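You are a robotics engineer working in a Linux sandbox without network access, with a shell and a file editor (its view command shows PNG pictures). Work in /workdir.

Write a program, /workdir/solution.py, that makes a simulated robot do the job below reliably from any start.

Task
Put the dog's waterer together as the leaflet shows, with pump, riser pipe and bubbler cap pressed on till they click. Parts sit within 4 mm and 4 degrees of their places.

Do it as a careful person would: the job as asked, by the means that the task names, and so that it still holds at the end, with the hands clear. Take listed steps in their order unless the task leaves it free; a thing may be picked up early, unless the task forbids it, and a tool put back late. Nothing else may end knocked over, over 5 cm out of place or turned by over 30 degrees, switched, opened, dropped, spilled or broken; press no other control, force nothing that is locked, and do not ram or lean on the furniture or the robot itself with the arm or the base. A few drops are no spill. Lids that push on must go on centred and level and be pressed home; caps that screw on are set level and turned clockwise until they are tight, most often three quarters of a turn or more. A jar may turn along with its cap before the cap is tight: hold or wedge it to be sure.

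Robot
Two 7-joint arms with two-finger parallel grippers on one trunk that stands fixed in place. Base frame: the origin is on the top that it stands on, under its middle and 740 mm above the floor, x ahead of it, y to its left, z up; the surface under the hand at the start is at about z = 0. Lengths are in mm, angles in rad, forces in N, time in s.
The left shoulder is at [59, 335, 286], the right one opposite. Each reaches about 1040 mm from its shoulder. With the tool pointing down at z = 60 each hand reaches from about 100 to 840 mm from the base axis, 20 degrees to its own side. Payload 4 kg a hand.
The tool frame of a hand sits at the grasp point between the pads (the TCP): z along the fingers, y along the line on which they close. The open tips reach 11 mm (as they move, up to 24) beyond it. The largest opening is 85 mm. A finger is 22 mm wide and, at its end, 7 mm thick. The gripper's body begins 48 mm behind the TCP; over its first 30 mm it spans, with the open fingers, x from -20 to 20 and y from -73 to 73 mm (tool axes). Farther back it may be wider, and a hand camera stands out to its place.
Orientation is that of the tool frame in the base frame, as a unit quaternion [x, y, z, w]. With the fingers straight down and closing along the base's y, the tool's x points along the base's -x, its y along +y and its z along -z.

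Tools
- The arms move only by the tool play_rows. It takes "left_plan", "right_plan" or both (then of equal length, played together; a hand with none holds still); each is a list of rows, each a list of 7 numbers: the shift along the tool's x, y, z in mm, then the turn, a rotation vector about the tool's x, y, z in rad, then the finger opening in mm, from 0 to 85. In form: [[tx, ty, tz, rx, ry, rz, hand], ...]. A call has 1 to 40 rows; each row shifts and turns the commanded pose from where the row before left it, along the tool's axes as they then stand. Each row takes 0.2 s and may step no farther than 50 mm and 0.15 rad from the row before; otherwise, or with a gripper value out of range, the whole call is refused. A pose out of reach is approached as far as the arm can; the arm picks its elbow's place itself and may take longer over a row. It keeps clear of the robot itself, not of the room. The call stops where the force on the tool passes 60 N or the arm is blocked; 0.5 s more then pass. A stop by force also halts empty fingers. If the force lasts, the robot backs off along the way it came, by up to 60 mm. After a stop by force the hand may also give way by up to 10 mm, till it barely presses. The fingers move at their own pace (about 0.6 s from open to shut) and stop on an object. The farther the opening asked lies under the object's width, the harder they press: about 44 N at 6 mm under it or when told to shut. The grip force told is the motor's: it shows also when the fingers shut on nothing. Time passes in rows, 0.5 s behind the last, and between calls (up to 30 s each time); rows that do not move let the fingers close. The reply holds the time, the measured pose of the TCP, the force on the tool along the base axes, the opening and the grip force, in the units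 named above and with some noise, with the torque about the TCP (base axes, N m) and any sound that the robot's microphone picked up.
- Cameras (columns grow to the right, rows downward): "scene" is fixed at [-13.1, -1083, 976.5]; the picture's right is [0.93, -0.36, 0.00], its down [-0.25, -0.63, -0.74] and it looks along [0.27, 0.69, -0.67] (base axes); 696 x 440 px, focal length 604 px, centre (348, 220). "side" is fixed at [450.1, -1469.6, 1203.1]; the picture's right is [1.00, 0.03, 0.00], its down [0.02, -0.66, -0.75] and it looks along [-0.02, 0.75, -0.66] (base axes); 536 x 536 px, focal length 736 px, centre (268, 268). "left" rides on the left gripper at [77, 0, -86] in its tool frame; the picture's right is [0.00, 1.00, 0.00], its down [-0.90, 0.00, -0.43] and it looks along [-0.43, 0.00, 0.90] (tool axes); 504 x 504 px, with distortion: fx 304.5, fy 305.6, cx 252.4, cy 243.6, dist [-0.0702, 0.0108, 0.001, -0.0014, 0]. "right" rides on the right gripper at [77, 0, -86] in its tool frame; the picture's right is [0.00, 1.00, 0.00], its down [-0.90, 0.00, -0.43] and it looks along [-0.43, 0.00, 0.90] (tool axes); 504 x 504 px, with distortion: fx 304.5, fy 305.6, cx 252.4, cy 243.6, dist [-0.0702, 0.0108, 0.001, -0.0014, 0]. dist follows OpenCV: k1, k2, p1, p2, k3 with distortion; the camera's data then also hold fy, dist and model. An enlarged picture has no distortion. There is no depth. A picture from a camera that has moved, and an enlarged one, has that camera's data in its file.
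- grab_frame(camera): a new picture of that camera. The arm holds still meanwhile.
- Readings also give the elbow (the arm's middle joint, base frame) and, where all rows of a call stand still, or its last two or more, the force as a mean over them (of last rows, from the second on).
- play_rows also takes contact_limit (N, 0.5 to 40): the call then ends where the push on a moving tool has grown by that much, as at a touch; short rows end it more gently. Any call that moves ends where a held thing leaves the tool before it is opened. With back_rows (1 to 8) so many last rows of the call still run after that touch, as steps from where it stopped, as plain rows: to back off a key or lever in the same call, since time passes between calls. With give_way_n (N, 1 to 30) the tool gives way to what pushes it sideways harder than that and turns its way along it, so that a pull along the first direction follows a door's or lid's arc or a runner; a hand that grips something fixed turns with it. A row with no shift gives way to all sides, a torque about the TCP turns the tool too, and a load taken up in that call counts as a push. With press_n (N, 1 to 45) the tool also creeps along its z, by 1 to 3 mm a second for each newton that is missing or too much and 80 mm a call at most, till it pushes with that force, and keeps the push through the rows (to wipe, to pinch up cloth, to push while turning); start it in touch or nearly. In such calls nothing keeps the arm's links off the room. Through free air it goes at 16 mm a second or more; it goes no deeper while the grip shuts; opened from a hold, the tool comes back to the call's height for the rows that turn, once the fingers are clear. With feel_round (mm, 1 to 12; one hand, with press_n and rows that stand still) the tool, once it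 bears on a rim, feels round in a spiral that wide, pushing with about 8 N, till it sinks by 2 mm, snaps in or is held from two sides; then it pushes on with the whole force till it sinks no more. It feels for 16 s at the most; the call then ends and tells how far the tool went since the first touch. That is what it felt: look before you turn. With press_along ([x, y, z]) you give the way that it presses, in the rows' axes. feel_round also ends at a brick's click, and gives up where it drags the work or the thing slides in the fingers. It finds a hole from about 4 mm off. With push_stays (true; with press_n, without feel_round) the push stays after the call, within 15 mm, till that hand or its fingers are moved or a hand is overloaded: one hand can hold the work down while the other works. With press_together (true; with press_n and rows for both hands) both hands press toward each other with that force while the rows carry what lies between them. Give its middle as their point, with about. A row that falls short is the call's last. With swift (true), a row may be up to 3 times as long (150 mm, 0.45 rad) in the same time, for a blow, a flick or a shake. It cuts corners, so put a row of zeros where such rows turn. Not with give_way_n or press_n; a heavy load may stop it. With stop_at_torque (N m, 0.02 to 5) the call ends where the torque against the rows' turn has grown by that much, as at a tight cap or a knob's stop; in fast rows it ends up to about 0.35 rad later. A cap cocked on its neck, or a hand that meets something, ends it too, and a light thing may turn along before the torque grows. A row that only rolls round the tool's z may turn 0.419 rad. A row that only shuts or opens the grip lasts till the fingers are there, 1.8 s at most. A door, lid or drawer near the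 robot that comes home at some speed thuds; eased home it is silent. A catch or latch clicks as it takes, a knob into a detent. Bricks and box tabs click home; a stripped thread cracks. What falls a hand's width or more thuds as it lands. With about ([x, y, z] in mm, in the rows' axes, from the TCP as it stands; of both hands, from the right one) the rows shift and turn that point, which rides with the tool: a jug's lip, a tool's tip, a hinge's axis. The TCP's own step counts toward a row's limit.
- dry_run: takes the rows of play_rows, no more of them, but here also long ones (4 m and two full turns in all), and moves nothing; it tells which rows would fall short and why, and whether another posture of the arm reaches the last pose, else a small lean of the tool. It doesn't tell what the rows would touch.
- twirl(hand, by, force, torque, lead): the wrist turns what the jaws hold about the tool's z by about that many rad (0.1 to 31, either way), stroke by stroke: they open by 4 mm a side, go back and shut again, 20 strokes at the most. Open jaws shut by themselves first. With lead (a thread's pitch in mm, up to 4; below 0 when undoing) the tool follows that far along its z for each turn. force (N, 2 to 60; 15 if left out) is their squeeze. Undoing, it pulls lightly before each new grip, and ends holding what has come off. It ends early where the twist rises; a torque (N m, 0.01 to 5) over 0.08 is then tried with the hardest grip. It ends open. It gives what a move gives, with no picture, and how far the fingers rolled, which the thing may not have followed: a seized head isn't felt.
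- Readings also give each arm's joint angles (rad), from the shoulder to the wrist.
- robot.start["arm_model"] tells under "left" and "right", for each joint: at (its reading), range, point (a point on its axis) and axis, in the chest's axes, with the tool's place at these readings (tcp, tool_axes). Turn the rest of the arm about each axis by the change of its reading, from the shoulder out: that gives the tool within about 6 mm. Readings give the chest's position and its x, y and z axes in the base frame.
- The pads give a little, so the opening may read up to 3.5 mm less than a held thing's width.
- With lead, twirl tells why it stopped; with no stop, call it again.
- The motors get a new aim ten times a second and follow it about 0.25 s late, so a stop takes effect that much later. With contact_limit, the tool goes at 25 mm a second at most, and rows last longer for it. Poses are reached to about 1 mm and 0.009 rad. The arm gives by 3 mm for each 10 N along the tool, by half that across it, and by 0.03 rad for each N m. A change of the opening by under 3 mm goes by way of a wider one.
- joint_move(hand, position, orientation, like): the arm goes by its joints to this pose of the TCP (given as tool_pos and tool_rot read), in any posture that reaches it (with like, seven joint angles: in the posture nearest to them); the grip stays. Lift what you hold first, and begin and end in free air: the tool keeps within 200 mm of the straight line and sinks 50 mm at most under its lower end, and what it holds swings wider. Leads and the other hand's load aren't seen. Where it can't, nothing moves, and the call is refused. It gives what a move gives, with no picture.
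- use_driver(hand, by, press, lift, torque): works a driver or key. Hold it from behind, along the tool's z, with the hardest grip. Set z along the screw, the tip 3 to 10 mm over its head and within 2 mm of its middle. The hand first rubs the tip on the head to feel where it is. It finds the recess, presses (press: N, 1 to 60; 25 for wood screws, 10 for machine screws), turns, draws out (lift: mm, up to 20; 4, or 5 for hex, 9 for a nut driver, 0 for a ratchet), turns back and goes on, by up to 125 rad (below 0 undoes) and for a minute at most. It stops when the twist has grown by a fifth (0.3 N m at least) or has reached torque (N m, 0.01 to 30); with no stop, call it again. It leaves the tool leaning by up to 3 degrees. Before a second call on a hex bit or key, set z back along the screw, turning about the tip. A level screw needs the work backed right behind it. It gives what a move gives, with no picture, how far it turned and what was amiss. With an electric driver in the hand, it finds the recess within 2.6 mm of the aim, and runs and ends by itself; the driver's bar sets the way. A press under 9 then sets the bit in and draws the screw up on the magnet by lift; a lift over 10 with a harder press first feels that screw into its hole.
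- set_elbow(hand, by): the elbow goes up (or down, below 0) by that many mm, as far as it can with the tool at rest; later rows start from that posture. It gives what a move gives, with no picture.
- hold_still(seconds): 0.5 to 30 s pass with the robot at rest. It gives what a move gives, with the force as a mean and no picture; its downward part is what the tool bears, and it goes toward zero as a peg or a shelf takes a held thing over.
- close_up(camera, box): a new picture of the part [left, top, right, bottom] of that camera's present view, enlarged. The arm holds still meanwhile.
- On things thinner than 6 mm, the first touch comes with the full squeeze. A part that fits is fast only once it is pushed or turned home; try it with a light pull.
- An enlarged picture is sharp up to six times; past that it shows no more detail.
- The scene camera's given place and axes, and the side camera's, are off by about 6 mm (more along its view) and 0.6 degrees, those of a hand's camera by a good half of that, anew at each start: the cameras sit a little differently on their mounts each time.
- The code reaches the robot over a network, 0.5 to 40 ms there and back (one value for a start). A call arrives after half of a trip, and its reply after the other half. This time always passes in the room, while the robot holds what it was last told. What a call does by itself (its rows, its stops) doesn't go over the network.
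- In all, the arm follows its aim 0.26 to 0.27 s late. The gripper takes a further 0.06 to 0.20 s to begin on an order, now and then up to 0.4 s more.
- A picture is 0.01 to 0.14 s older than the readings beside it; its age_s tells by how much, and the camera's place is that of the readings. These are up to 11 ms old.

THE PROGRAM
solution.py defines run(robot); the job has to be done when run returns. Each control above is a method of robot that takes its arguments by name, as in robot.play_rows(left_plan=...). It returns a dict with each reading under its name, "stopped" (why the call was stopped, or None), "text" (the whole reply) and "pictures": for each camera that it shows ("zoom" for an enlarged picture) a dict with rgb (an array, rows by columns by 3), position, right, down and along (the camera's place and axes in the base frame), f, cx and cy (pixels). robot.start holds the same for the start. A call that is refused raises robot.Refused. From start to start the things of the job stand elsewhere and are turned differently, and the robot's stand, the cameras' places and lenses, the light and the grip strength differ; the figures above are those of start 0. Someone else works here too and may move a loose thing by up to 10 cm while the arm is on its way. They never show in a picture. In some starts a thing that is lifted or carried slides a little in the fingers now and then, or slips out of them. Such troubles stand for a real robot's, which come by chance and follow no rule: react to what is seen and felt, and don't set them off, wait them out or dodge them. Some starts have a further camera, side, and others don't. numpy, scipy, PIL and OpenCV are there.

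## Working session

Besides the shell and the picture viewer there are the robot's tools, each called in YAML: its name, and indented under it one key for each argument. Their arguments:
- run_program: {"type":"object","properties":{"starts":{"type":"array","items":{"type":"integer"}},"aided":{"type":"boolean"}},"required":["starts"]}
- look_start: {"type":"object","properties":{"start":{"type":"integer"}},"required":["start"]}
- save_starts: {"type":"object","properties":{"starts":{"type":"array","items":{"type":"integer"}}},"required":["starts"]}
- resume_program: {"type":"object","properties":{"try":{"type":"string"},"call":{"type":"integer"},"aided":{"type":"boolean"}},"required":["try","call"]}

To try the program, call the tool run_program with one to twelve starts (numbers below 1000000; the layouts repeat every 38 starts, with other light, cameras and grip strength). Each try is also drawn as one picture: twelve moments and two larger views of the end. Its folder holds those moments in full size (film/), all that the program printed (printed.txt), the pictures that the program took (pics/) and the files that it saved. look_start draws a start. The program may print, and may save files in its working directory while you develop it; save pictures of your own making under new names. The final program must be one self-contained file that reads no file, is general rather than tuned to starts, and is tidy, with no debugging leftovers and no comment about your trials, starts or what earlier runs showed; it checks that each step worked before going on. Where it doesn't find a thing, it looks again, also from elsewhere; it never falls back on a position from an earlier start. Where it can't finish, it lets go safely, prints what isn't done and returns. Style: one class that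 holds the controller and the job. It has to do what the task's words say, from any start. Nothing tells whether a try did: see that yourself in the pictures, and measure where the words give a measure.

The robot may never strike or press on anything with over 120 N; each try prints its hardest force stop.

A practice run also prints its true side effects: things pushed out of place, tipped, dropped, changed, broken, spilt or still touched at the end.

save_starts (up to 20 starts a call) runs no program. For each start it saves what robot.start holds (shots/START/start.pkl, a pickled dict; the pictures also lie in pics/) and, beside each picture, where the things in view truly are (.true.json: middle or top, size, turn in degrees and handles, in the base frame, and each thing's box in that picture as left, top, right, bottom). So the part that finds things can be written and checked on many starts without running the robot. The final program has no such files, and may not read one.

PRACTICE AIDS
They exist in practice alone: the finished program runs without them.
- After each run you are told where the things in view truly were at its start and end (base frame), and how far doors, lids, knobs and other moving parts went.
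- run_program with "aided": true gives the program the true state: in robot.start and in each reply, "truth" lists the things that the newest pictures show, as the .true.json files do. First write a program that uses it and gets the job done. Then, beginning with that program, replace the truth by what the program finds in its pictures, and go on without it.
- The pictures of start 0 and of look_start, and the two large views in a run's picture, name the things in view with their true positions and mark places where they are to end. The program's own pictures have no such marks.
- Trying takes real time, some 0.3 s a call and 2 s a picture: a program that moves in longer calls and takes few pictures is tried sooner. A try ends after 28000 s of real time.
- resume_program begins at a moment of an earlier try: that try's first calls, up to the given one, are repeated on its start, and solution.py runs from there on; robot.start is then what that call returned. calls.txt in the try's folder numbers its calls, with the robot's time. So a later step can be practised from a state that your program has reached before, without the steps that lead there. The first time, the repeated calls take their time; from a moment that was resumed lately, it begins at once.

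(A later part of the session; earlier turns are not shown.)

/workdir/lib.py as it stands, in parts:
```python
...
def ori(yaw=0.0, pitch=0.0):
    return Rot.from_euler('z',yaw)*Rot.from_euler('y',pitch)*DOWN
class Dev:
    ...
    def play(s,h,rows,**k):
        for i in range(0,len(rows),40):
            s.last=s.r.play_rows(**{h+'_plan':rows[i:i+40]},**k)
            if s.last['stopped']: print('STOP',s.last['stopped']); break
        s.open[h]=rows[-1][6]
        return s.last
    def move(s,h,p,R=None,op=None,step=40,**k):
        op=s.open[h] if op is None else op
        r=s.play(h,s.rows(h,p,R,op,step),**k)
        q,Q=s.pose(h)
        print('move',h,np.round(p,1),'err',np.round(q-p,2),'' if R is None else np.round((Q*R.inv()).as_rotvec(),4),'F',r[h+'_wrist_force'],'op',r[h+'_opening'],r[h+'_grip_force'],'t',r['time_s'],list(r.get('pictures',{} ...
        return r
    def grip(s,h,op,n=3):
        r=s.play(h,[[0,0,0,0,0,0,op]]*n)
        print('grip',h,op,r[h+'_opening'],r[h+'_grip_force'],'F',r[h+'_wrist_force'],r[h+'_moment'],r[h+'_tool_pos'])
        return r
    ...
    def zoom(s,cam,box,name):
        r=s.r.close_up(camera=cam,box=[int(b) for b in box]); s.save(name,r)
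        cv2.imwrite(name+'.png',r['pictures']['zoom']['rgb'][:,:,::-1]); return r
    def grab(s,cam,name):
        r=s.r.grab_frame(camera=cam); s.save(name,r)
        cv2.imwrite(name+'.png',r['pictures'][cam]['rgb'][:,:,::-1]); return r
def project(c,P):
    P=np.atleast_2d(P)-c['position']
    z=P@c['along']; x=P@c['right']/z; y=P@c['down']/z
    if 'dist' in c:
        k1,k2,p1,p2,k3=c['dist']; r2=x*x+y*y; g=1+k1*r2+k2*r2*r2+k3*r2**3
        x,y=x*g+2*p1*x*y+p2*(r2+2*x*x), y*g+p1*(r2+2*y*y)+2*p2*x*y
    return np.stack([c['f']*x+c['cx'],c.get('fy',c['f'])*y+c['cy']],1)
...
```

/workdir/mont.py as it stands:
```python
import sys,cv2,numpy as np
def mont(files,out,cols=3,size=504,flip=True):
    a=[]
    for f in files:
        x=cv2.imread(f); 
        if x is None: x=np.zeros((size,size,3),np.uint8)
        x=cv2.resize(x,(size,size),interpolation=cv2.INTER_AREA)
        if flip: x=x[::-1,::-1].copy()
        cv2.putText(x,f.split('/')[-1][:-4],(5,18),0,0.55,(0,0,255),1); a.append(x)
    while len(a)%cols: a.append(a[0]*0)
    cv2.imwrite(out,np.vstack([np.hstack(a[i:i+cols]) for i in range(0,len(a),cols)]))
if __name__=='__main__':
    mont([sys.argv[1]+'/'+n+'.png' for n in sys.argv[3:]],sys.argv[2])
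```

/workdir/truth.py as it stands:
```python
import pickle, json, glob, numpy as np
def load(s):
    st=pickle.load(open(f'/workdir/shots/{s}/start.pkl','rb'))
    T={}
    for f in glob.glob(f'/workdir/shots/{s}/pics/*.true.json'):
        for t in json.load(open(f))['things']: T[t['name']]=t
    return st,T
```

View /workdir/v/a.png

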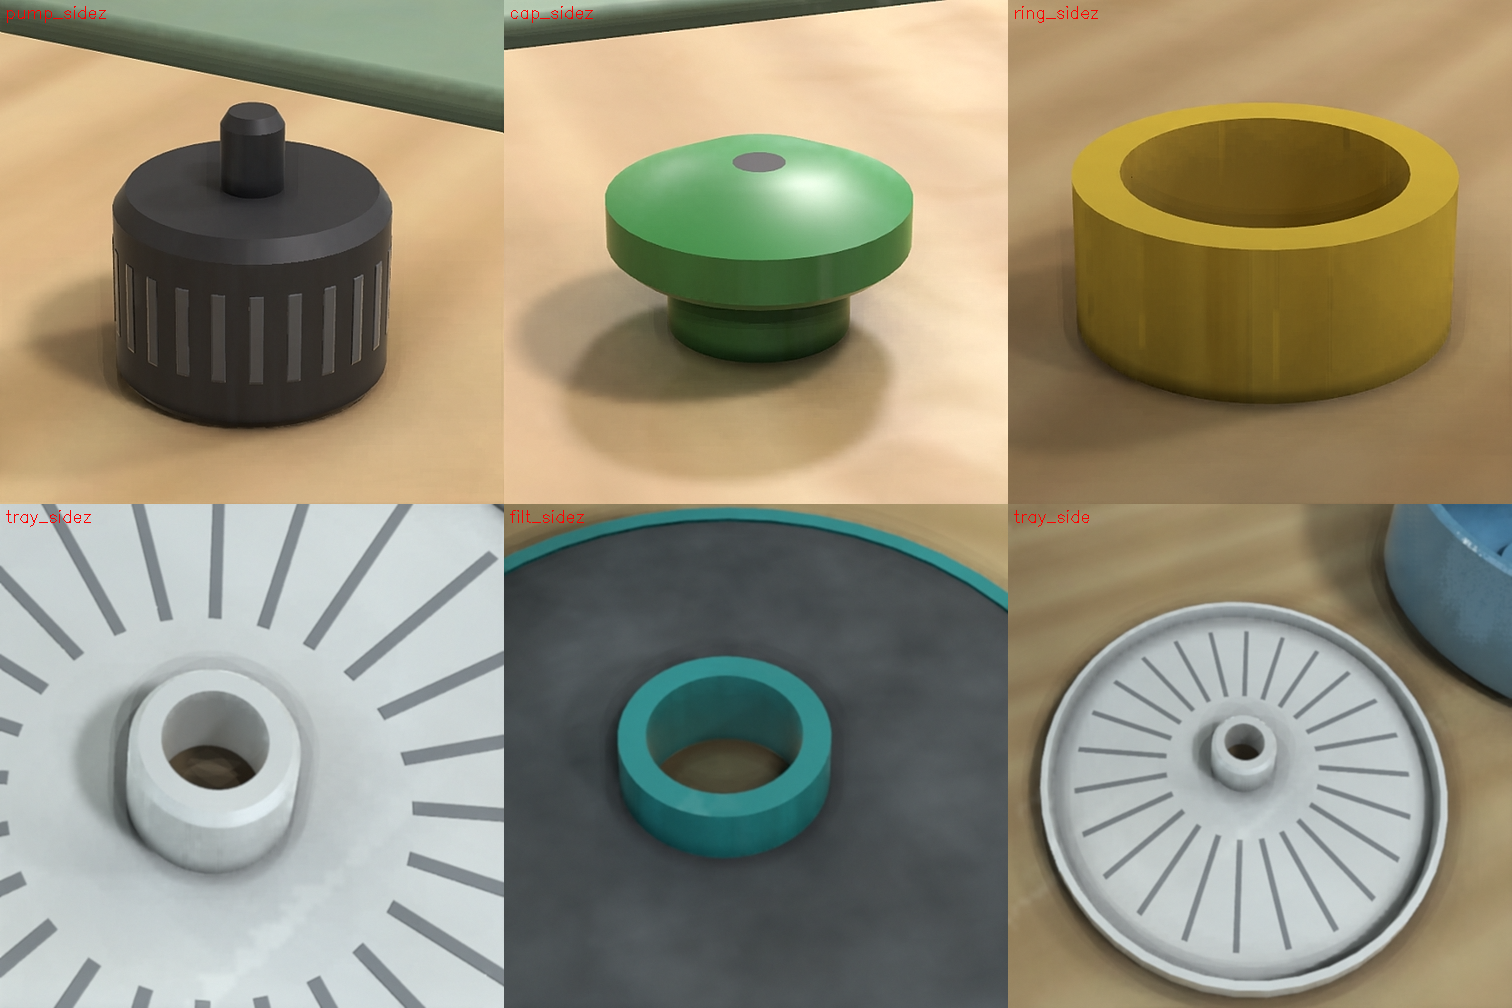

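View /workdir/runs/007_start0/film.png

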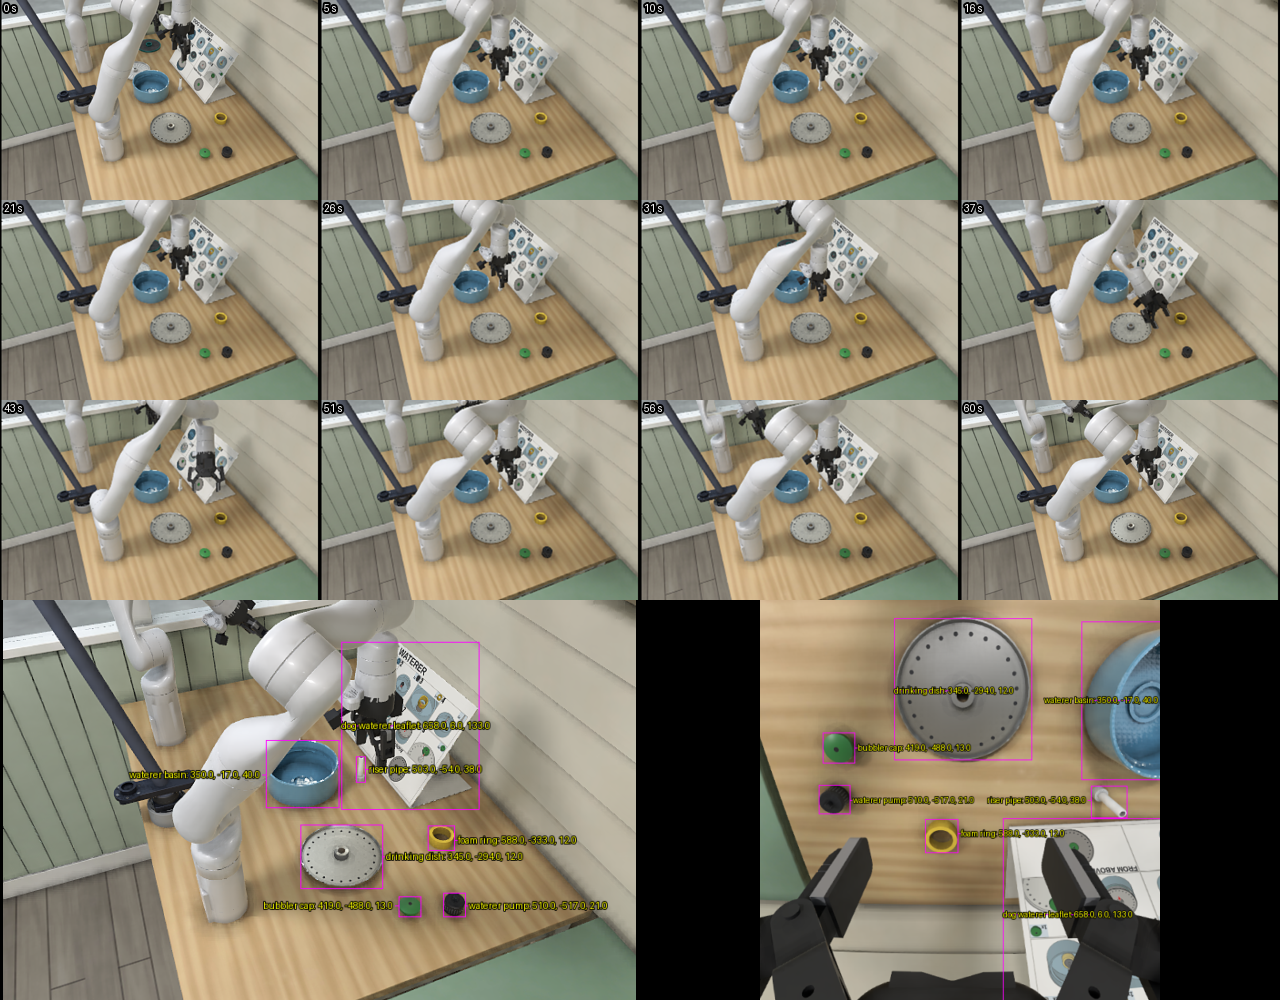

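```bash
cd /workdir && cat > geo.py <<'E'
import numpy as np, cv2, pickle
from scipy.optimize import least_squares
from scipy.spatial.transform import Rotation as Rot
from lib import project
def fix(c,k):
    A=np.array([c['right'],c['down'],c['along']]).T
    B=A@Rot.from_rotvec(k[3:]/1000).as_matrix()
    return {**c,'position':c['position']+A@k[:3],'right':B[:,0],'down':B[:,1],'along':B[:,2]}
def pic(run,n):
    p=pickle.load(open(f'runs/{run}/{n}.pkl','rb'))['pictures']; return list(p.values())[0]
def solid(prof):
    m=np.zeros((1000,1100),np.uint8)
    cv2.fillPoly(m,[np.round(np.array(prof)*10*16).astype(np.int32)],1,shift=4)
    m=cv2.erode(np.hstack([m[:,:3],m]),np.ones((3,3),np.uint8))[:,3:]
    return m
def visible(P,cam,xy,m):
    d=cam-P; d/=np.linalg.norm(d,axis=1)[:,None]
    t=np.r_[np.arange(.5,12,.5),np.arange(12,200,1.5)]
    Q=P[:,None]+d[:,None]*t[None,:,None]
    r=(np.hypot(Q[...,0]-xy[0],Q[...,1]-xy[1])*10).astype(int).clip(0,1099); z=(Q[...,2]*10).astype(int).clip(0,999)
    return ~m[z,r].any(1)
def circle(xy,r,z,a): return np.c_[xy[0]+r*np.cos(a),xy[1]+r*np.sin(a),np.full(len(a),z)]
def search(img,uv,n,L):
    s=np.arange(-L-1,L+1.01,.5)
    Q=(uv[:,None]+n[:,None]*s[None,:,None]).astype(np.float32)
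    v=cv2.remap(img,Q[...,0],Q[...,1],cv2.INTER_LINEAR)
    g=np.linalg.norm(v[:,4:]-v[:,:-4],axis=2); s=s[2:-2]
    i=g.argmax(1); ok=(i>0)&(i<len(s)-1); i=i.clip(1,len(s)-2); k=np.arange(len(i))
    a,b,c=g[k,i-1],g[k,i],g[k,i+1]
    return s[i]+.25*(a-c)/np.minimum(a-2*b+c,-1e-6),b*ok
E
cat > fitshape.py <<'E'
from geo import *
import sys
np.set_printoptions(precision=2,suppress=True,linewidth=200)
R5,R7='005_start0','007_start0'
M={
'pump':dict(h='right',xy=[510,-517],v=[(R5,'pump_topz'),(R7,'pump_sidez')],prof=[(0,0),(21,0),(21,27),(19,30),(5,30),(5,40),(3.5,42),(0,42)],c=[(21,27),(19,30),(5,40),(3.5,42)]),
'ring':dict(h='right',xy=[588,-333],v=[(R5,'ring_topz'),(R7,'ring_sidez'),(R5,'ring_sidez')],prof=[(21.75,0),(29,0),(29,24),(21.75,24)],c=[(29,24),(21.75,24),(29,0)]),
'cap':dict(h='right',xy=[419,-488],v=[(R5,'cap_topz'),(R7,'cap_sidez')],prof=[(0,0),(14,0),(14,12),(23,12),(23,19),(4,25.5),(0,25.5)],c=[(23,19),(23,12),(4,26),(14,0)]),
'pipe':dict(h='right',xy=[503,-54],v=[(R5,'pipe_topz'),(R5,'pipe_sidez')],prof=[(4.5,0),(12,0),(12,12),(7,12),(7,73.5),(6,76),(4.5,76)],c=[(12,0),(12,12),(4.5,76),(6,76)]),
'dish':dict(h='right',xy=[345,-294],v=[(R5,'dish_topz'),(R5,'dish_top'),(R5,'dish_side'),(R5,'dish_sidez')],prof=[(8.75,0),(96,0),(96,10),(93,10),(93,3),(16,5),(16,24),(8.75,24)],c=[(16,24),(8.75,24),(96,10),(96,2)]),
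'basin':dict(h='right',xy=[350,-17],v=[(R5,'basin_topz'),(R5,'basin_top'),(R5,'basin_side'),(R5,'basin_sidez')],prof=[(0,0),(95.5,0),(95.5,80),(91.5,80),(90,58),(82,58),(82,4),(29,4),(29,10),(23,10),(21.5,8),(21.5,4),(0,4)],c=[(95.5,80),(91.5,80),(29,10),(23.2,10),(29,4),(21.5,4),(82,58)]),
'tray':dict(h='left',xy=[330,195],v=[(R5,'tray_topz'),(R5,'tray_top'),(R5,'tray_side'),(R5,'tray_sidez'),(R7,'tray_sidez'),(R7,'tray_side')],prof=[(8.5,0),(87,0),(87,10),(84,10),(84,3),(14,3),(14,17.5),(12.5,20),(8.5,20)],c=[(87,10),(84,10),(8.5,20),(14,17.5)]),
'filt':dict(h='left',xy=[499,428],v=[(R5,'filt_topz'),(R5,'filt_top'),(R5,'filt_side'),(R5,'filt_sidez'),(R7,'filt_sidez'),(R7,'filt_side')],prof=[(14.75,0),(78,0),(78,7),(20,7),(20,18),(14.75,18)],c=[(20,18),(14.75,18),(78,7),(74,7),(20,6)]),
}
for h in ('right','left'):
    names=[n for n in M if M[n]['h']==h]
    x=[0.]*6; idx={}
    for n in names:
        idx[n]=len(x); x+=M[n]['xy']+[v for c in M[n]['c'] for v in c]
        M[n]['m']=solid(M[n]['prof']); M[n]['p']=[pic(*v) for v in M[n]['v']]
        for p in M[n]['p']: p['img']=cv2.GaussianBlur(p['rgb'].astype(np.float32),(0,0),.8)
    x0=np.array(x,float); x=x0.copy()
    for it,Lmm in enumerate([4,3,2.5,2,1.5,1.2,1,.8,.6,.6]):
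        obs=[]
        for n in names:
            i=idx[n]
            for vi,p in enumerate(M[n]['p']):
                c=fix(p,x[:6])
                for j,(r0,z0) in enumerate(M[n]['c']):
                    a=np.linspace(0,2*np.pi,90,endpoint=False)
                    a=a[visible(circle(x[i:i+2],r0,z0,a),c['position'],x[i:i+2],M[n]['m'])]
                    if not len(a): continue
                    r,z=x[i+2+2*j:i+4+2*j]
                    P=circle(x[i:i+2],r,z,a); uv=project(c,P); t=project(c,circle(x[i:i+2],r,z,a+1e-3))-uv
                    nn=np.c_[t[:,1],-t[:,0]]/np.linalg.norm(t,axis=1)[:,None]
                    sc=c['f']/np.linalg.norm(P[0]-c['position'])
                    s,g=search(p['img'],uv,nn,max(2,round(Lmm*sc)))
                    ok=(g>6)&(uv>8).all(1)&(uv<496).all(1)
                    if ok.sum(): obs.append((n,vi,j,a[ok],uv[ok]+nn[ok]*s[ok,None],nn[ok],sc))
        def res(x,split=False):
            o=[]
            for n,vi,j,a,uv,nn,sc in obs:
                i=idx[n]; o.append(((project(fix(M[n]['p'][vi],x[:6]),circle(x[i:i+2],*x[i+2+2*j:i+4+2*j],a))-uv)*nn).sum(1)/sc)
            if split: return o
            w=np.full(len(x),100. if it<5 else 0.15); w[:6]=0.02
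            for n in names: w[idx[n]:idx[n]+2]=0.5
            pri=(x-x0)*w
            for n in names:
                for j,(r,z) in enumerate(M[n]['c']):
                    if (n,z) in (('pump',42),('ring',24),('pipe',76),('dish',24),('basin',80),('tray',20),('filt',18)): pri[idx[n]+3+2*j]=(x-x0)[idx[n]+3+2*j]*100
            e=np.concatenate(o); s=Lmm/5
            return np.r_[np.sign(e)*s*np.sqrt(np.log1p((e/s)**2)),pri]
        x=least_squares(res,x,max_nfev=8).x
    print(h,'calib',x[:6])
    o=res(x,True)
    for n in names:
        i=idx[n]; print(n,x[i:i+2],[(M[n]['c'][j],x[i+2+2*j:i+4+2*j].round(2).tolist(),round(float(np.median(np.abs(np.concatenate([[9]]+[e for e,b in zip(o,obs) if b[0]==n and b[2]==j])))),2)) for j in range(len(M[n]['c']))])
    pickle.dump((x,idx),open(f'v/shape_{h}.pkl','wb'))
    for n in names:
        i=idx[n]
        for vi,p in enumerate(M[n]['p']):
            im=p['rgb'][:,:,::-1].copy(); c=fix(p,x[:6])
            for j,(r0,z0) in enumerate(M[n]['c']):
                a=np.linspace(0,2*np.pi,60,endpoint=False); a=a[visible(circle(x[i:i+2],r0,z0,a),c['position'],x[i:i+2],M[n]['m'])]
                if len(a):
                    for u in project(c,circle(x[i:i+2],*x[i+2+2*j:i+4+2*j],a)): cv2.circle(im,(int(round(u[0])),int(round(u[1]))),1,(0,0,255),-1)
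            cv2.imwrite(f'v/o_{n}{vi}.png',im)
E
time python3 fitshape.py; python3 mont.py v v/a.png o_pump1 o_cap1 o_pipe1 o_dish2 o_basin2 o_basin3
```

```text
right calib [ 1.92 -1.89  1.52 -2.88 -4.82  0.73]
pump [ 509.95 -516.98] [((21, 27), [21.16, 26.78], 0.02), ((19, 30), [19.16, 29.84], 0.02), ((5, 40), [4.86, 39.93], 0.03), ((3.5, 42), [3.63, 42.0], 0.02)]
ring [ 587.9  -333.93] [((29, 24), [29.22, 24.0], 0.08), ((21.75, 24), [21.94, 24.0], 0.07), ((29, 0), [28.79, -0.79], 0.07)]
cap [ 418.81 -488.1 ] [((23, 19), [23.2, 20.55], 0.04), ((23, 12), [22.48, 12.39], 0.11), ((4, 26), [3.98, 25.84], 0.04), ((14, 0), [14.09, -0.74], 0.05)]
pipe [503.6  -54.19] [((12, 0), [12.06, 0.15], 0.05), ((12, 12), [12.1, 13.22], 0.05), ((4.5, 76), [4.62, 76.0], 0.07), ((6, 76), [6.04, 76.0], 0.24)]
dish [ 344.67 -294.73] [((16, 24), [16.08, 24.0], 0.05), ((8.75, 24), [8.79, 24.0], 0.08), ((96, 10), [95.18, 11.53], 0.13), ((96, 2), [95.04, 0.85], 0.41)]
basin [349.94 -17.65] [((95.5, 80), [95.47, 80.0], 0.2), ((91.5, 80), [91.34, 80.0], 0.18), ((29, 10), [29.6, 9.13], 0.13), ((23.2, 10), [23.69, 8.2], 0.14), ((29, 4), [28.96, 3.53], 0.23), ((21.5, 4), [21.97, 3.9], 0.15), ((82, 58), [80.33, 58.62], 0.18)]
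left calib [ 14.85   4.92   3.23   6.3  -56.96  18.15]
tray [330.94 195.65] [((87, 10), [87.34, 8.22], 0.27), ((84, 10), [84.42, 8.3], 0.23), ((8.5, 20), [8.76, 20.0], 0.26), ((14, 17.5), [13.34, 16.67], 0.29)]
filt [501.87 428.94] [((20, 18), [19.09, 18.0], 0.29), ((14.75, 18), [15.43, 18.0], 0.26), ((78, 7), [77.95, 6.31], 0.38), ((74, 7), [74.5, 7.4], 0.25), ((20, 6), [20.0, 6.0], 9.0)]
real	1m37.298s
user	1m52.561s
sys	0m0.596s
```

View /workdir/v/a.png

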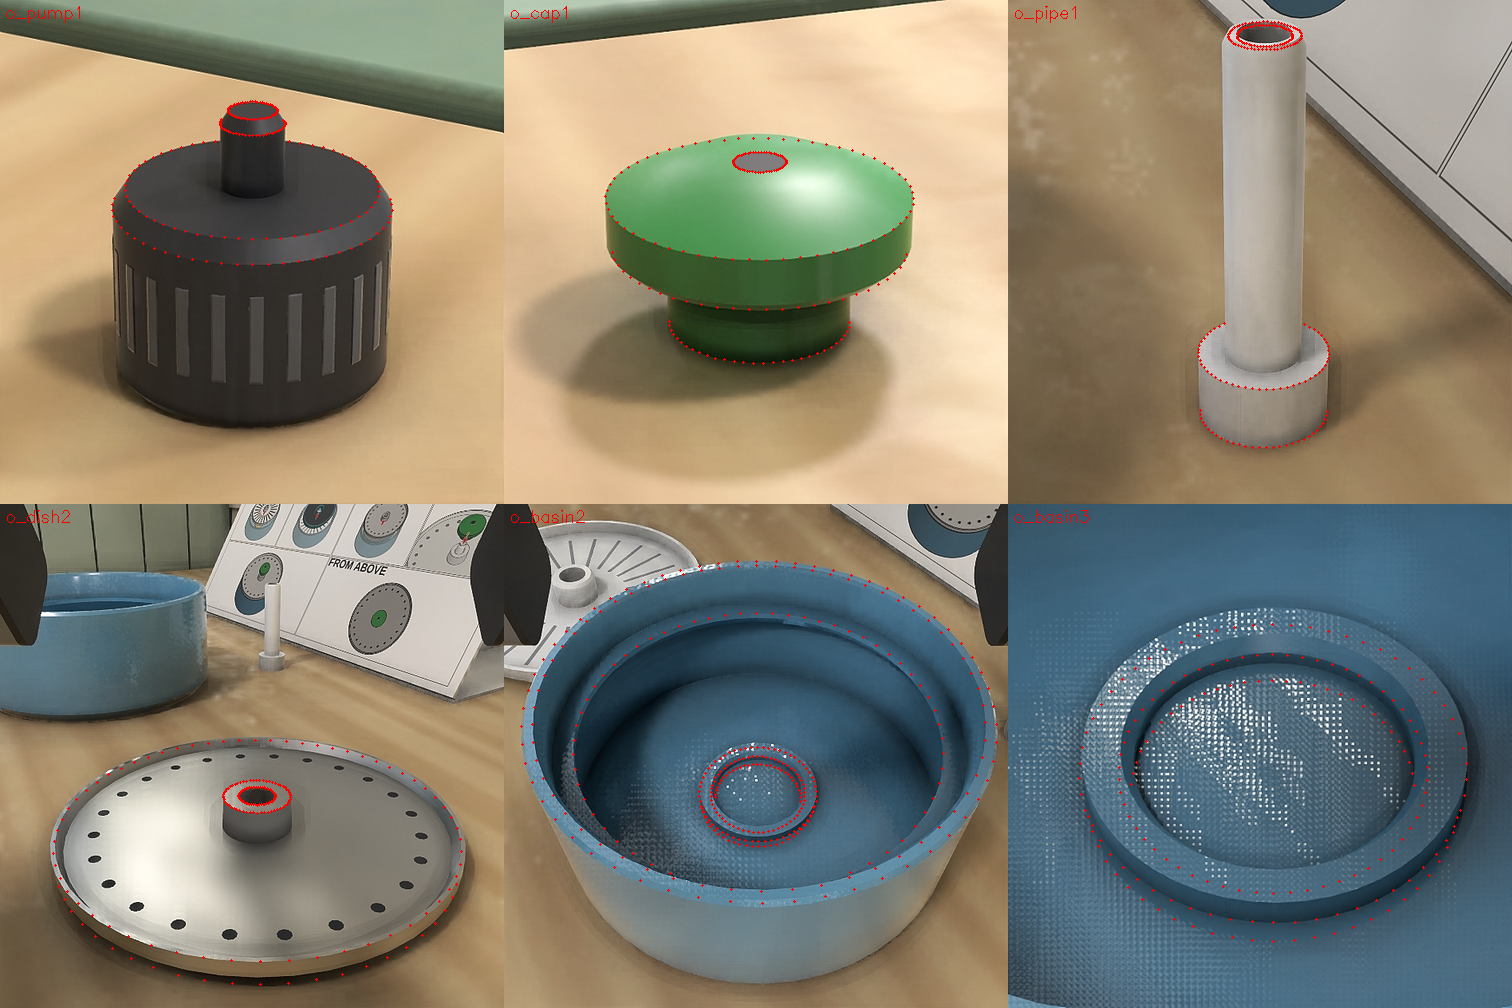

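```bash
cd /workdir && python3 - <<'E'
from truth import *
import cv2
from lib import project
ims=[]
for s,cam in ((4,'scene'),(4,'side'),(18,'scene'),(18,'side')):
    st,T=load(s); c=st['pictures'][cam]; im=cv2.resize(c['rgb'][:,:,::-1],None,fx=1.3,fy=1.3,interpolation=cv2.INTER_CUBIC)
    for x in range(-200,1001,200):
        for y in range(-800,801,200):
            u,v=project(c,[x,y,0])[0]*1.3
            cv2.circle(im,(int(u),int(v)),2,(0,0,255),-1); cv2.putText(im,f'{x//100},{y//100}',(int(u),int(v)),0,0.35,(0,0,200),1)
    ims.append(cv2.copyMakeBorder(im,0,700-im.shape[0],0,0,0))
cv2.imwrite('v/a.png',np.vstack([np.hstack(ims[:2]),np.hstack(ims[2:])]))
for s in range(38):
    st,T=load(s)
    o=[]
    for n,t in T.items():
        for y in (330,-330):
            d=np.hypot(t['centre'][0]-60,t['centre'][1]-y)
            if d<290 and 'leaf' not in n: o.append((n.split()[1],'LR'[y<0],int(d)))
    print(s,o)
E
```

```text
0 [('dish', 'R', 287)]
1 [('tray', 'L', 220), ('dish', 'R', 193)]
2 [('tray', 'L', 218), ('dish', 'R', 275), ('pump', 'R', 135)]
3 [('tray', 'L', 241), ('dish', 'R', 228), ('cap', 'R', 183)]
4 [('filter', 'L', 262), ('dish', 'R', 205)]
5 [('tray', 'L', 234), ('dish', 'R', 247)]
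6 [('tray', 'L', 282), ('dish', 'R', 235), ('pump', 'R', 210)]
7 [('dish', 'R', 185), ('pump', 'R', 243)]
8 [('tray', 'L', 280), ('dish', 'R', 238), ('pump', 'R', 251)]
9 [('basin', 'R', 285), ('tray', 'L', 266), ('dish', 'R', 237), ('pump', 'R', 117), ('pipe', 'R', 289), ('cap', 'R', 276)]
10 [('tray', 'L', 218), ('dish', 'R', 210)]
11 [('basin', 'R', 260), ('dish', 'R', 228), ('cap', 'R', 250)]
12 []
13 [('ring', 'R', 98), ('tray', 'L', 206), ('dish', 'R', 207)]
14 [('tray', 'L', 196), ('dish', 'R', 193), ('pump', 'R', 251)]
15 [('tray', 'L', 277)]
16 [('basin', 'R', 244), ('tray', 'L', 277), ('filter', 'L', 247), ('dish', 'R', 176), ('cap', 'R', 280)]
17 [('dish', 'R', 235), ('pump', 'R', 179)]
18 [('tray', 'L', 261)]
19 [('dish', 'R', 251)]
20 [('ring', 'R', 118), ('filter', 'L', 192), ('dish', 'R', 232), ('pipe', 'R', 222)]
21 [('filter', 'L', 245), ('dish', 'R', 172)]
22 [('ring', 'R', 267), ('tray', 'L', 257), ('dish', 'R', 284)]
23 [('tray', 'L', 180), ('dish', 'R', 192)]
24 [('ring', 'R', 180), ('tray', 'L', 234), ('pipe', 'R', 281)]
25 [('tray', 'L', 189), ('dish', 'R', 230), ('pump', 'R', 227)]
26 [('ring', 'R', 237), ('dish', 'R', 178)]
27 [('basin', 'R', 258), ('tray', 'L', 240), ('dish', 'R', 161), ('cap', 'R', 176)]
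28 [('tray', 'L', 224), ('dish', 'R', 191), ('pump', 'R', 267)]
29 [('tray', 'L', 236), ('dish', 'R', 240)]
30 [('ring', 'R', 178), ('tray', 'L', 248), ('cap', 'R', 92)]
31 [('dish', 'R', 199), ('pump', 'R', 198)]
32 []
33 [('tray', 'L', 236), ('pipe', 'R', 191)]
34 [('dish', 'R', 258)]
35 [('tray', 'L', 271), ('dish', 'R', 225)]
36 [('tray', 'L', 209), ('dish', 'R', 253), ('cap', 'R', 105)]
37 [('basin', 'R', 286), ('tray', 'L', 235), ('dish', 'R', 225)]
```

View /workdir/v/a.png

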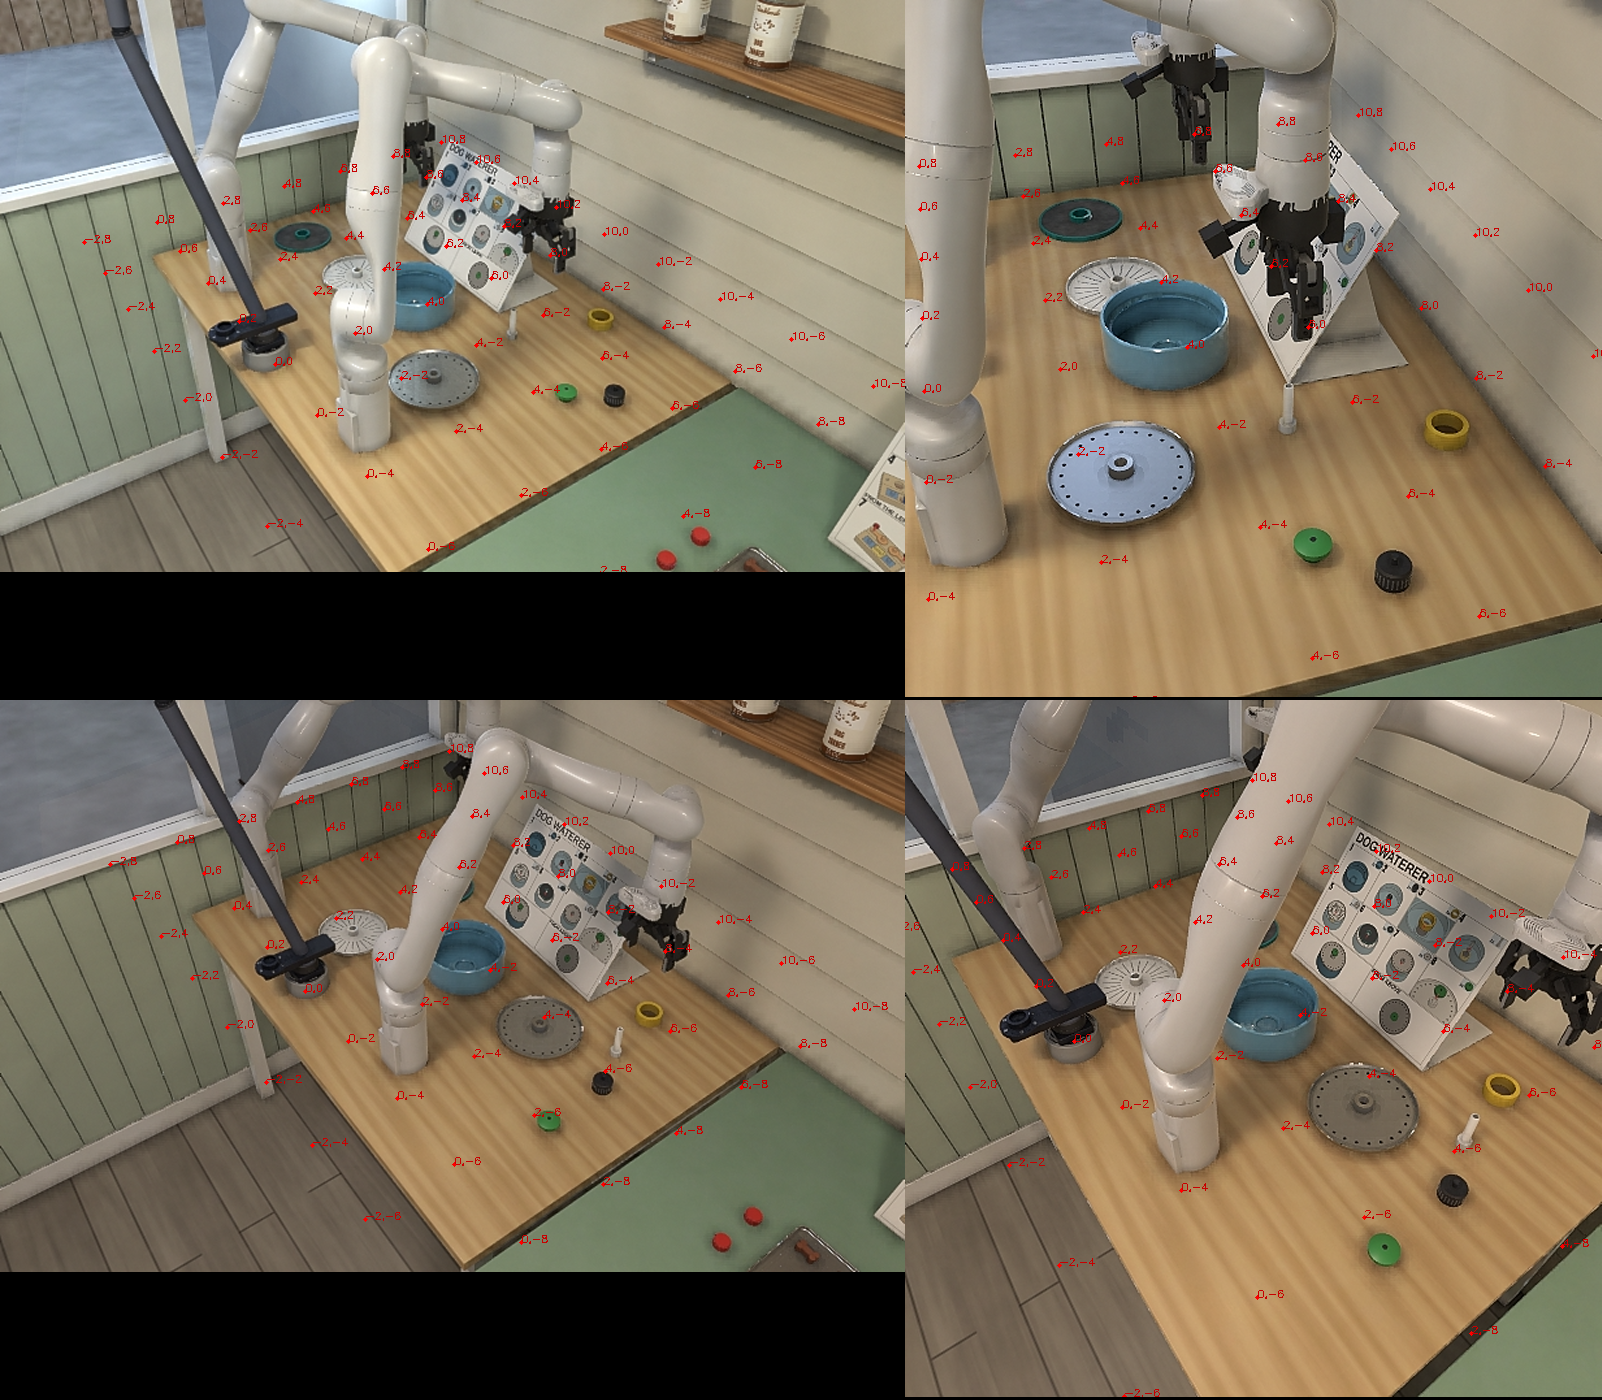

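```bash
cd /workdir && python3 - <<'E'
from truth import *
from scipy.spatial.transform import Rotation as Rot
np.set_printoptions(precision=4,suppress=True,linewidth=200)
for h in ('left','right'):
    A=[]
    for s in range(38):
        st,T=load(s); c=st['pictures'][h]; R=Rot.from_quat(st[h+'_tool_rot']).inv()
        A.append(np.r_[R.apply(c['position']-st[h+'_tool_pos']),R.apply(c['right']),R.apply(c['along'])])
    A=np.array(A); print(h,A.mean(0),A.std(0))
    J=np.array([load(s)[0][h+'_joint angles']+load(s)[0][h+'_tool_pos']+load(s)[0][h+'_elbow'] for s in range(38)]); print(J.min(0),J.max(0),sep='\n')
print({(load(s)[0]['pictures']['left']['cx'],tuple(load(s)[0]['pictures']['right']['dist'])) for s in range(38)})
print([s for s in range(38) if 'side' not in load(s)[0]['pictures']])
E
cat >> lib.py <<'E'
class Kin:
    def __init__(s,m):
        s.at=np.array(m['at']); s.pt=np.array(m['point'])+[0,0,285.8]; s.ax=np.array(m['axis']); s.ax/=np.linalg.norm(s.ax,axis=1)[:,None]
        s.tcp=np.array(m['tcp'])+[0,0,285.8]; s.R=np.array(m['tool_axes']).T; s.rng=np.array(m['range'])
    def fk(s,q):
        R=np.eye(3); t=np.zeros(3); P=[];A=[]
        for p,a,d in zip(s.pt,s.ax,q-s.at):
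            P.append(R@p+t); A.append(R@a); Q=Rot.from_rotvec(a*d).as_matrix(); t=t+R@(p-Q@p); R=R@Q
        return R@s.tcp+t,R@s.R,np.array(P),np.array(A)
    def ik(s,p,R):
        p=np.array(p,float); R=R.as_matrix(); w=p-310*R[:,2]-s.pt[0]; sg=s.ax[0][2]
        q=np.array([sg*np.arctan2(w[1],w[0]),.4,0,1.6,0,1.1,0])
        _,R0,_,A=s.fk(q); q[6]=np.arctan2(np.cross(R0[:,0],R[:,0])@A[6],R0[:,0]@R[:,0])
        for _ in range(30):
            t,R0,P,A=s.fk(q); e=np.r_[p-t,300*Rot.from_matrix(R@R0.T).as_rotvec()]
            J=np.c_[np.cross(A,t-P),300*A].T; J[:,2]=0
            q+=np.clip(J.T@np.linalg.solve(J@J.T+100*np.eye(6),e),-.4,.4)
        return q,np.linalg.norm(e)
E
cat > probe4.py <<'E'
def run(robot):
    d=Dev(robot); np.set_printoptions(precision=3,suppress=True,linewidth=200)
    K={h:Kin(robot.start['arm_model'][h]) for h in ('left','right')}
    def J(h): print('   J',d.last[h+'_joint angles'],d.last[h+'_elbow'])
    def jm(h,p,R):
        q,e=K[h].ik(p,R); t=d.last['time_s']
        d.last=robot.joint_move(hand=h,position=[float(v) for v in p],orientation=R.as_quat().tolist(),like=q.tolist())
        print('jm',h,p,q,round(e,2),'->',d.last[h+'_tool_pos'],d.last['time_s']-t,d.last['stopped'],[l for l in d.last['text'].split('\n') if not l.startswith(('left_','right_','chest','time'))]); J(h)
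    def pol(h,az,r,z,rel):
        return np.array([60+r*np.cos(np.radians(az)),(330 if h=='left' else -330)+r*np.sin(np.radians(az)),z]),ori(np.radians(az+rel+180))
    jm('left',*pol('left',-20,380,300,110))
    jm('right',*pol('right',0,400,250,-110))
    for az,r,z,rel in ((45,420,200,-110),(-30,450,200,-110),(-70,300,200,-110),(45,420,200,-110),(45,420,200,0),(45,420,200,130),(45,420,200,-130),(-15,480,150,-110)):
        d.move('right',*pol('right',az,r,z,rel)); J('right')
    jm('right',*pol('right',-15,480,150,-110))
    p,R=pol('right',-10,450,60,-80)
    for w in (85,58,42,28,14,0):
        d.move('right',[p[0],p[1],40],R,op=w); d.grip('right',w)
        r=d.play('right',[[0,0,2,0,0,0,w]]*20,contact_limit=3)
        print('touch',w,r['right_tool_pos'],r['right_wrist_force'],r['right_opening'],r['time_s'])
    d.move('right',[400,-200,150],ori(np.pi/2),op=85)
    c=robot.start['pictures']['side']; u,v=project(c,[400,-230,260])[0]
    d.zoom('side',(u-100,v-100,u+100,v+100),'hand_a')
    d.move('right',[400,-200,150],ori(np.pi/2),op=30);d.grip('right',30)
    d.zoom('side',(u-100,v-100,u+100,v+100),'hand_b')
    d.move('right',[400,-200,150],ori(0.0),op=85);d.grip('right',85)
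    d.zoom('side',(u-100,v-100,u+100,v+100),'hand_c')
    d.move('right',[400,-400,350],ori(np.pi/2),op=85)
    d.move('right',[400,-400,420],Rot.from_euler('y',-0.9)*ori(np.pi/2),op=85)
    d.grab('right','room')
    d.move('right',[400,-400,350],ori(np.pi/2),op=85)
E
cat lib.py probe4.py > solution.py
```

```text
left [ 76.8013  -0.041  -86.8396   0.0003   1.       0.0001  -0.4305   0.       0.9026] [0.7459 0.738  0.2274 0.0014 0.     0.001  0.0007 0.0012 0.0004]
[ -0.466   0.145  -1.232   0.733  -0.354   1.215  -2.677 395.6   -89.9   259.7   108.3   145.8   588.3  ]
[  0.831   0.763   0.972   1.62    0.585   1.758   2.752 543.2   375.4   368.6   306.6   447.4   704.9  ]
right [ 76.847   -0.0679 -86.3119   0.0001   1.       0.0001  -0.4303  -0.0001   0.9027] [0.2515 0.1719 0.1401 0.0012 0.     0.0011 0.0007 0.0012 0.0004]
[  -1.422   -0.747   -1.515    1.325   -0.459    1.211   -2.731  241.4   -759.     259.      79.7   -593.4    601.4  ]
[   1.894    0.733    1.258    1.815    0.738    1.607    2.555  533.6    -42.5    367.1    267.8   -197.6    705.2  ]
{(252.4, (np.float64(-0.0702), np.float64(0.0108), np.float64(0.001), np.float64(-0.0014), np.float64(0.0)))}
[]
```

run_program:
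  starts: [0]

```text
start 0: the program ran to its end; ended at 116 s after 41 calls; force stops 0; side effects: none; picture: runs/008_start0/film.png
truly, at the start (base frame, mm): waterer basin middle [350.0, -17.0, 40.0], turned 98.0 degrees; foam ring middle [588.0, -333.0, 12.0], turned 70.0 degrees; filter tray middle [330.0, 195.0, 10.0], turned -90.0 degrees; carbon filter middle [499.0, 428.0, 9.0], turned 132.0 degrees; drinking dish middle [345.0, -294.0, 12.0], turned -53.0 degrees; waterer pump middle [510.0, -517.0, 21.0], turned 77.0 degrees; riser pipe middle [503.0, -54.0, 38.0], turned -17.0 degrees; bubbler cap middle [419.0, -488.0, 13.0], turned 169.0 degrees; dog waterer leaflet middle [658.0, 6.0, 133.0], turned -87.0 degrees
truly, at the end (base frame, mm): waterer basin middle [350.0, -17.0, 40.0], turned 98.0 degrees; foam ring middle [588.0, -333.0, 12.0], turned 70.0 degrees; filter tray middle [330.0, 195.0, 10.0], turned -90.0 degrees; carbon filter middle [499.0, 428.0, 9.0], turned 132.0 degrees; drinking dish middle [345.0, -294.0, 12.0], turned -53.0 degrees; waterer pump middle [510.0, -517.0, 21.0], turned 77.0 degrees; riser pipe middle [503.0, -54.0, 38.0], turned -17.0 degrees; bubbler cap middle [419.0, -488.0, 13.0], turned 169.0 degrees; dog waterer leaflet middle [658.0, 6.0, 133.0], turned -87.0 degrees
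] F [-0.6, -0.2, -0.6] op 42.3 0.0 t 82.5 []
grip right 42 42.3 0.0 F [-0.2, 0.3, 0.0] [-0.03, 0.04, -0.02] [503.9, -408.0, 39.6]
STOP stopped in row 12 (right hand): the force on the tool changed by as much as was asked; the commanded pose now lies on the row's line, as far along as the tool got
touch 42 [502.9, -408.7, 22.2] [-0.5, 1.1, 0.6] 42.3 86.5
move right [ 503.2 -408.1   40. ] err [-1.56  0.64  0.2 ] [-0.003  0.    -0.007] F [0.1, 0.5, -1.3] op 28.5 0.0 t 87.2 []
grip right 28 28.5 0.0 F [0.7, -0.2, 0.0] [0.01, 0.0, 0.0] [502.0, -407.0, 40.5]
STOP stopped in row 10 (right hand): the force on the tool changed by as much as was asked; the commanded pose now lies on the row's line, as far along as the tool got
touch 28 [502.7, -407.9, 23.7] [-0.4, -0.1, 0.4] 28.5 90.9
move right [ 503.2 -408.1   40. ] err [ 0.44 -0.26  0.1 ] [-0.    -0.     0.003] F [0.6, 1.0, 0.3] op 14.2 0.0 t 92.2 []
grip right 14 14.2 0.0 F [-0.7, -0.7, 0.7] [-0.05, 0.0, 0.0] [503.5, -408.4, 40.0]
STOP stopped in row 10 (right hand): the force on the tool changed by as much as was asked; the commanded pose now lies on the row's line, as far along as the tool got
touch 14 [503.5, -408.1, 24.3] [-0.4, 0.8, 0.5] 14.2 95.8
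move right [ 503.2 -408.1   40. ] err [-0.46  1.04  0.1 ] [-0.    -0.003  0.003] F [-0.1, 0.1, -0.8] op 0.3 31.3 t 97.0 []
grip right 0 0.3 31.5 F [0.5, -0.2, 0.0] [0.0, -0.02, -0.02] [502.7, -407.1, 40.0]
STOP stopped in row 10 (right hand): the force on the tool changed by as much as was asked; the commanded pose now lies on the row's line, as far along as the tool got
touch 0 [502.5, -408.4, 23.9] [0.3, -1.4, -0.3] 0.3 100.7
move right [ 400 -200  150] err [-1.   1.  -0.6] [-0.001 -0.007  0.   ] F [0.0, -0.1, 0.0] op 85.0 0.1 t 102.6 []
move right [ 400 -200  150] err [ 0.8 -0.7 -0.4] [ 0.003  0.006 -0.003] F [0.1, -0.6, -1.2] op 30.4 0.0 t 103.9 []
grip right 30 30.4 0.1 F [1.1, 0.2, -0.2] [0.0, -0.01, -0.03] [400.8, -200.6, 149.6]
move right [ 400 -200  150] err [ 0.5  0.9 -0.4] [0.002 0.004 0.004] F [-0.2, -0.3, 0.5] op 85.3 0.0 t 108.1 []
grip right 85 85.3 0.0 F [-0.3, 0.4, 1.0] [0.0, 0.0, 0.01] [400.6, -199.1, 149.5]
move right [ 400 -400  350] err [-2.4  0.4  0.1] [ 0.003 -0.    -0.003] F [-0.4, 0.3, -0.8] op 85.3 0.0 t 112.2 []
move right [ 400 -400  420] err [ 1.1  1.5 -0.2] [-0.005  0.002 -0.003] F [-0.1, 0.4, 0.1] op 85.3 0.1 t 114.1 []
move right [ 400 -400  350] err [-0.1 -1.3  0.4] [-0.    -0.006  0.   ] F [-0.1, -0.1, 0.1] op 85.3 0.0 t 116.1 []
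```

```bash
cd /workdir && head -c 4200 runs/008_start0/printed.txt
```

```text
jm left [417.083 200.032 300.   ] [ 0.345  0.188  0.     1.672  0.     1.282 -1.916] 0.0 -> [417.3, 200.3, 299.6] 13.4 None []
   J [0.365, 0.188, 0.024, 1.672, -0.005, 1.281, -1.908] [136.0, 305.7, 698.5]
jm right [ 460. -330.  250.] [-0.003  0.275  0.     1.727 -0.     1.14  -1.917] 0.0 -> [460.0, -330.0, 250.1] 13.200000000000001 None []
   J [-0.007, 0.278, -0.002, 1.723, -0.002, 1.143, -1.915] [173.9, -337.1, 688.9]
move right [357. -33. 200.] err [ 0.72  0.02 -0.1 ] [-0.004 -0.002 -0.002] F [-0.4, -0.7, 0.4] op 85.2 0.1 t 29.5 []
   J [0.572, 0.398, -0.291, 1.747, 0.136, 1.018, -2.051] [199.8, -244.4, 673.3]
move right [ 449.7 -555.   200. ] err [ 0.79  0.5  -2.6 ] [0.003 0.003 0.004] F [-0.4, 0.1, 0.6] op 85.2 0.0 t 33.6 []
   J [-0.356, 0.445, 0.244, 1.667, -0.122, 1.049, -1.801] [227.5, -398.6, 661.0]
move right [ 162.6 -611.9  200. ] err [0.49 0.51 2.8 ] [-0.006 -0.008 -0.002] F [-0.4, 0.2, 0.8] op 85.2 0.0 t 35.9 []
   J [-0.693, 0.117, 0.597, 2.128, -0.091, 0.913, -1.803] [94.0, -369.3, 703.3]
move right [357. -33. 200.] err [-0.48 -1.88 -1.9 ] [ 0.002  0.003 -0.004] F [1.4, 0.6, -0.4] op 85.2 0.1 t 40.4 []
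   J [0.403, 0.429, -0.524, 1.754, 0.241, 1.023, -2.152] [220.7, -266.6, 665.8]
move right [357. -33. 200.] err [-0.68  1.92  0.  ] [-0.003 -0.003  0.001] F [-0.5, -0.2, 0.5] op 85.2 0.1 t 44.5 []
   J [0.119, 0.599, -1.038, 1.731, 0.565, 1.145, -0.543] [292.4, -310.1, 639.4]
move right [357. -33. 200.] err [ 0.52 -1.38 -0.9 ] [0.006 0.004 0.003] F [-0.9, 0.0, 0.7] op 85.2 0.0 t 48.5 []
   J [-0.016, 0.96, -1.574, 1.737, 0.963, 1.471, 1.365] [404.5, -345.2, 532.3]
move right [357. -33. 200.] err [0.02 0.92 1.6 ] [-0.    -0.     0.002] F [-0.7, -0.4, 0.3] op 85.2 0.1 t 51.6 []
   J [0.051, 1.206, -1.855, 1.728, 1.157, 1.775, 2.929] [450.9, -324.1, 441.3]
move right [ 523.6 -454.2  150. ] err [-48.54 115.43  13.6 ] [-0.004 -0.002  0.183] F [0.8, -0.2, 0.8] op 85.2 0.1 t 54.1 []
   J [-0.658, 1.496, -2.086, 1.81, 1.36, 2.051, 3.061] [381.3, -601.6, 325.1]
jm right [ 523.644 -454.233  150.   ] [-0.264  0.561  0.     1.629 -0.     0.951 -1.917] 0.0 -> [523.4, -454.4, 149.5] 14.999999999999993 None []
   J [-0.271, 0.565, -0.007, 1.625, 0.003, 0.956, -1.915] [275.3, -395.7, 640.1]
move right [ 503.2 -408.1   40. ] err [0.74 0.14 0.5 ] [-0.001 -0.001 -0.001] F [-0.3, 0.1, 0.5] op 85.2 0.1 t 70.7 []
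grip right 85 85.2 0.0 F [-0.5, 0.2, -0.7] [-0.01, -0.03, 0.0] [503.9, -408.3, 40.7]
STOP stopped in row 17 (right hand): the force on the tool changed by as much as was asked; the commanded pose now lies on the row's line, as far along as the tool got
touch 85 [504.2, -408.8, 10.9] [0.2, 0.0, 1.0] 85.2 75.7
move right [ 503.2 -408.1   40. ] err [-0.46  1.04  0.4 ] [-0.001 -0.004  0.003] F [-0.4, -0.8, -0.1] op 58.2 0.1 t 77.0 []
grip right 58 58.2 0.1 F [-0.2, -0.3, 0.7] [0.0, 0.04, -0.04] [502.6, -407.1, 40.2]
STOP stopped in row 13 (right hand): the force on the tool changed by as much as was asked; the commanded pose now lies on the row's line, as far along as the tool got
touch 58 [503.8, -407.3, 19.1] [0.6, -1.0, 0.9] 58.2 81.2
move right [ 503.2 -408.1   40. ] err [ 0.84  0.14 -0.3 ] [-0.001 -0.001  0.003] F [-0.6, -0.2, -0.6] op 42.3 0.0 t 82.5 []
grip right 42 42.3 0.0 F [-0.2, 0.3, 0.0] [-0.03, 0.04, -0.02] [503.9, -408.0, 39.6]
STOP stopped in row 12 (right hand): the force on the tool changed by as much as was asked; the commanded pose now lies on the row's line, as far along as the tool got
touch 42 [502.9, -408.7, 22.2] [-0.5, 1.1, 0.6] 42.3 86.5
move right [ 503.2 -408.1   40. ] err [-1.56  0.64  0.2 ] [-0.003  0.    -0.007] F [0.1, 0.5, -1.3] op 28.5 0.0 t 87.2 []
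grip right 28 28.5 0.0 F [0.7, -0.2, 0.0] [0.01, 0.0, 0.0] [502.0, -407.0, 40.5]
STOP stopped in row 10 (right hand): the force on the tool changed by as much as was asked; the commanded pose now lies on the row's line, as far along as the tool got
touch 28 [502.7, -407.9, 23.7] [-0.4, -0.1, 0.4] 28.5 90.9
move right [ 503.2 -408.1   40. ] err [ 0.44 -0.26  0.1 ] [-0.    -0.     0.003] F [0.6, 1.0, 0.3] op 14.2 0.0 t 92.2 []
grip right 14 14.2 0.0 F [-0.7, -0.7, 0.7] [-0.05, 0.0, 0.0] [503.5, -408.4, 40.0]
STOP stopped in row 10 (right hand): th
```

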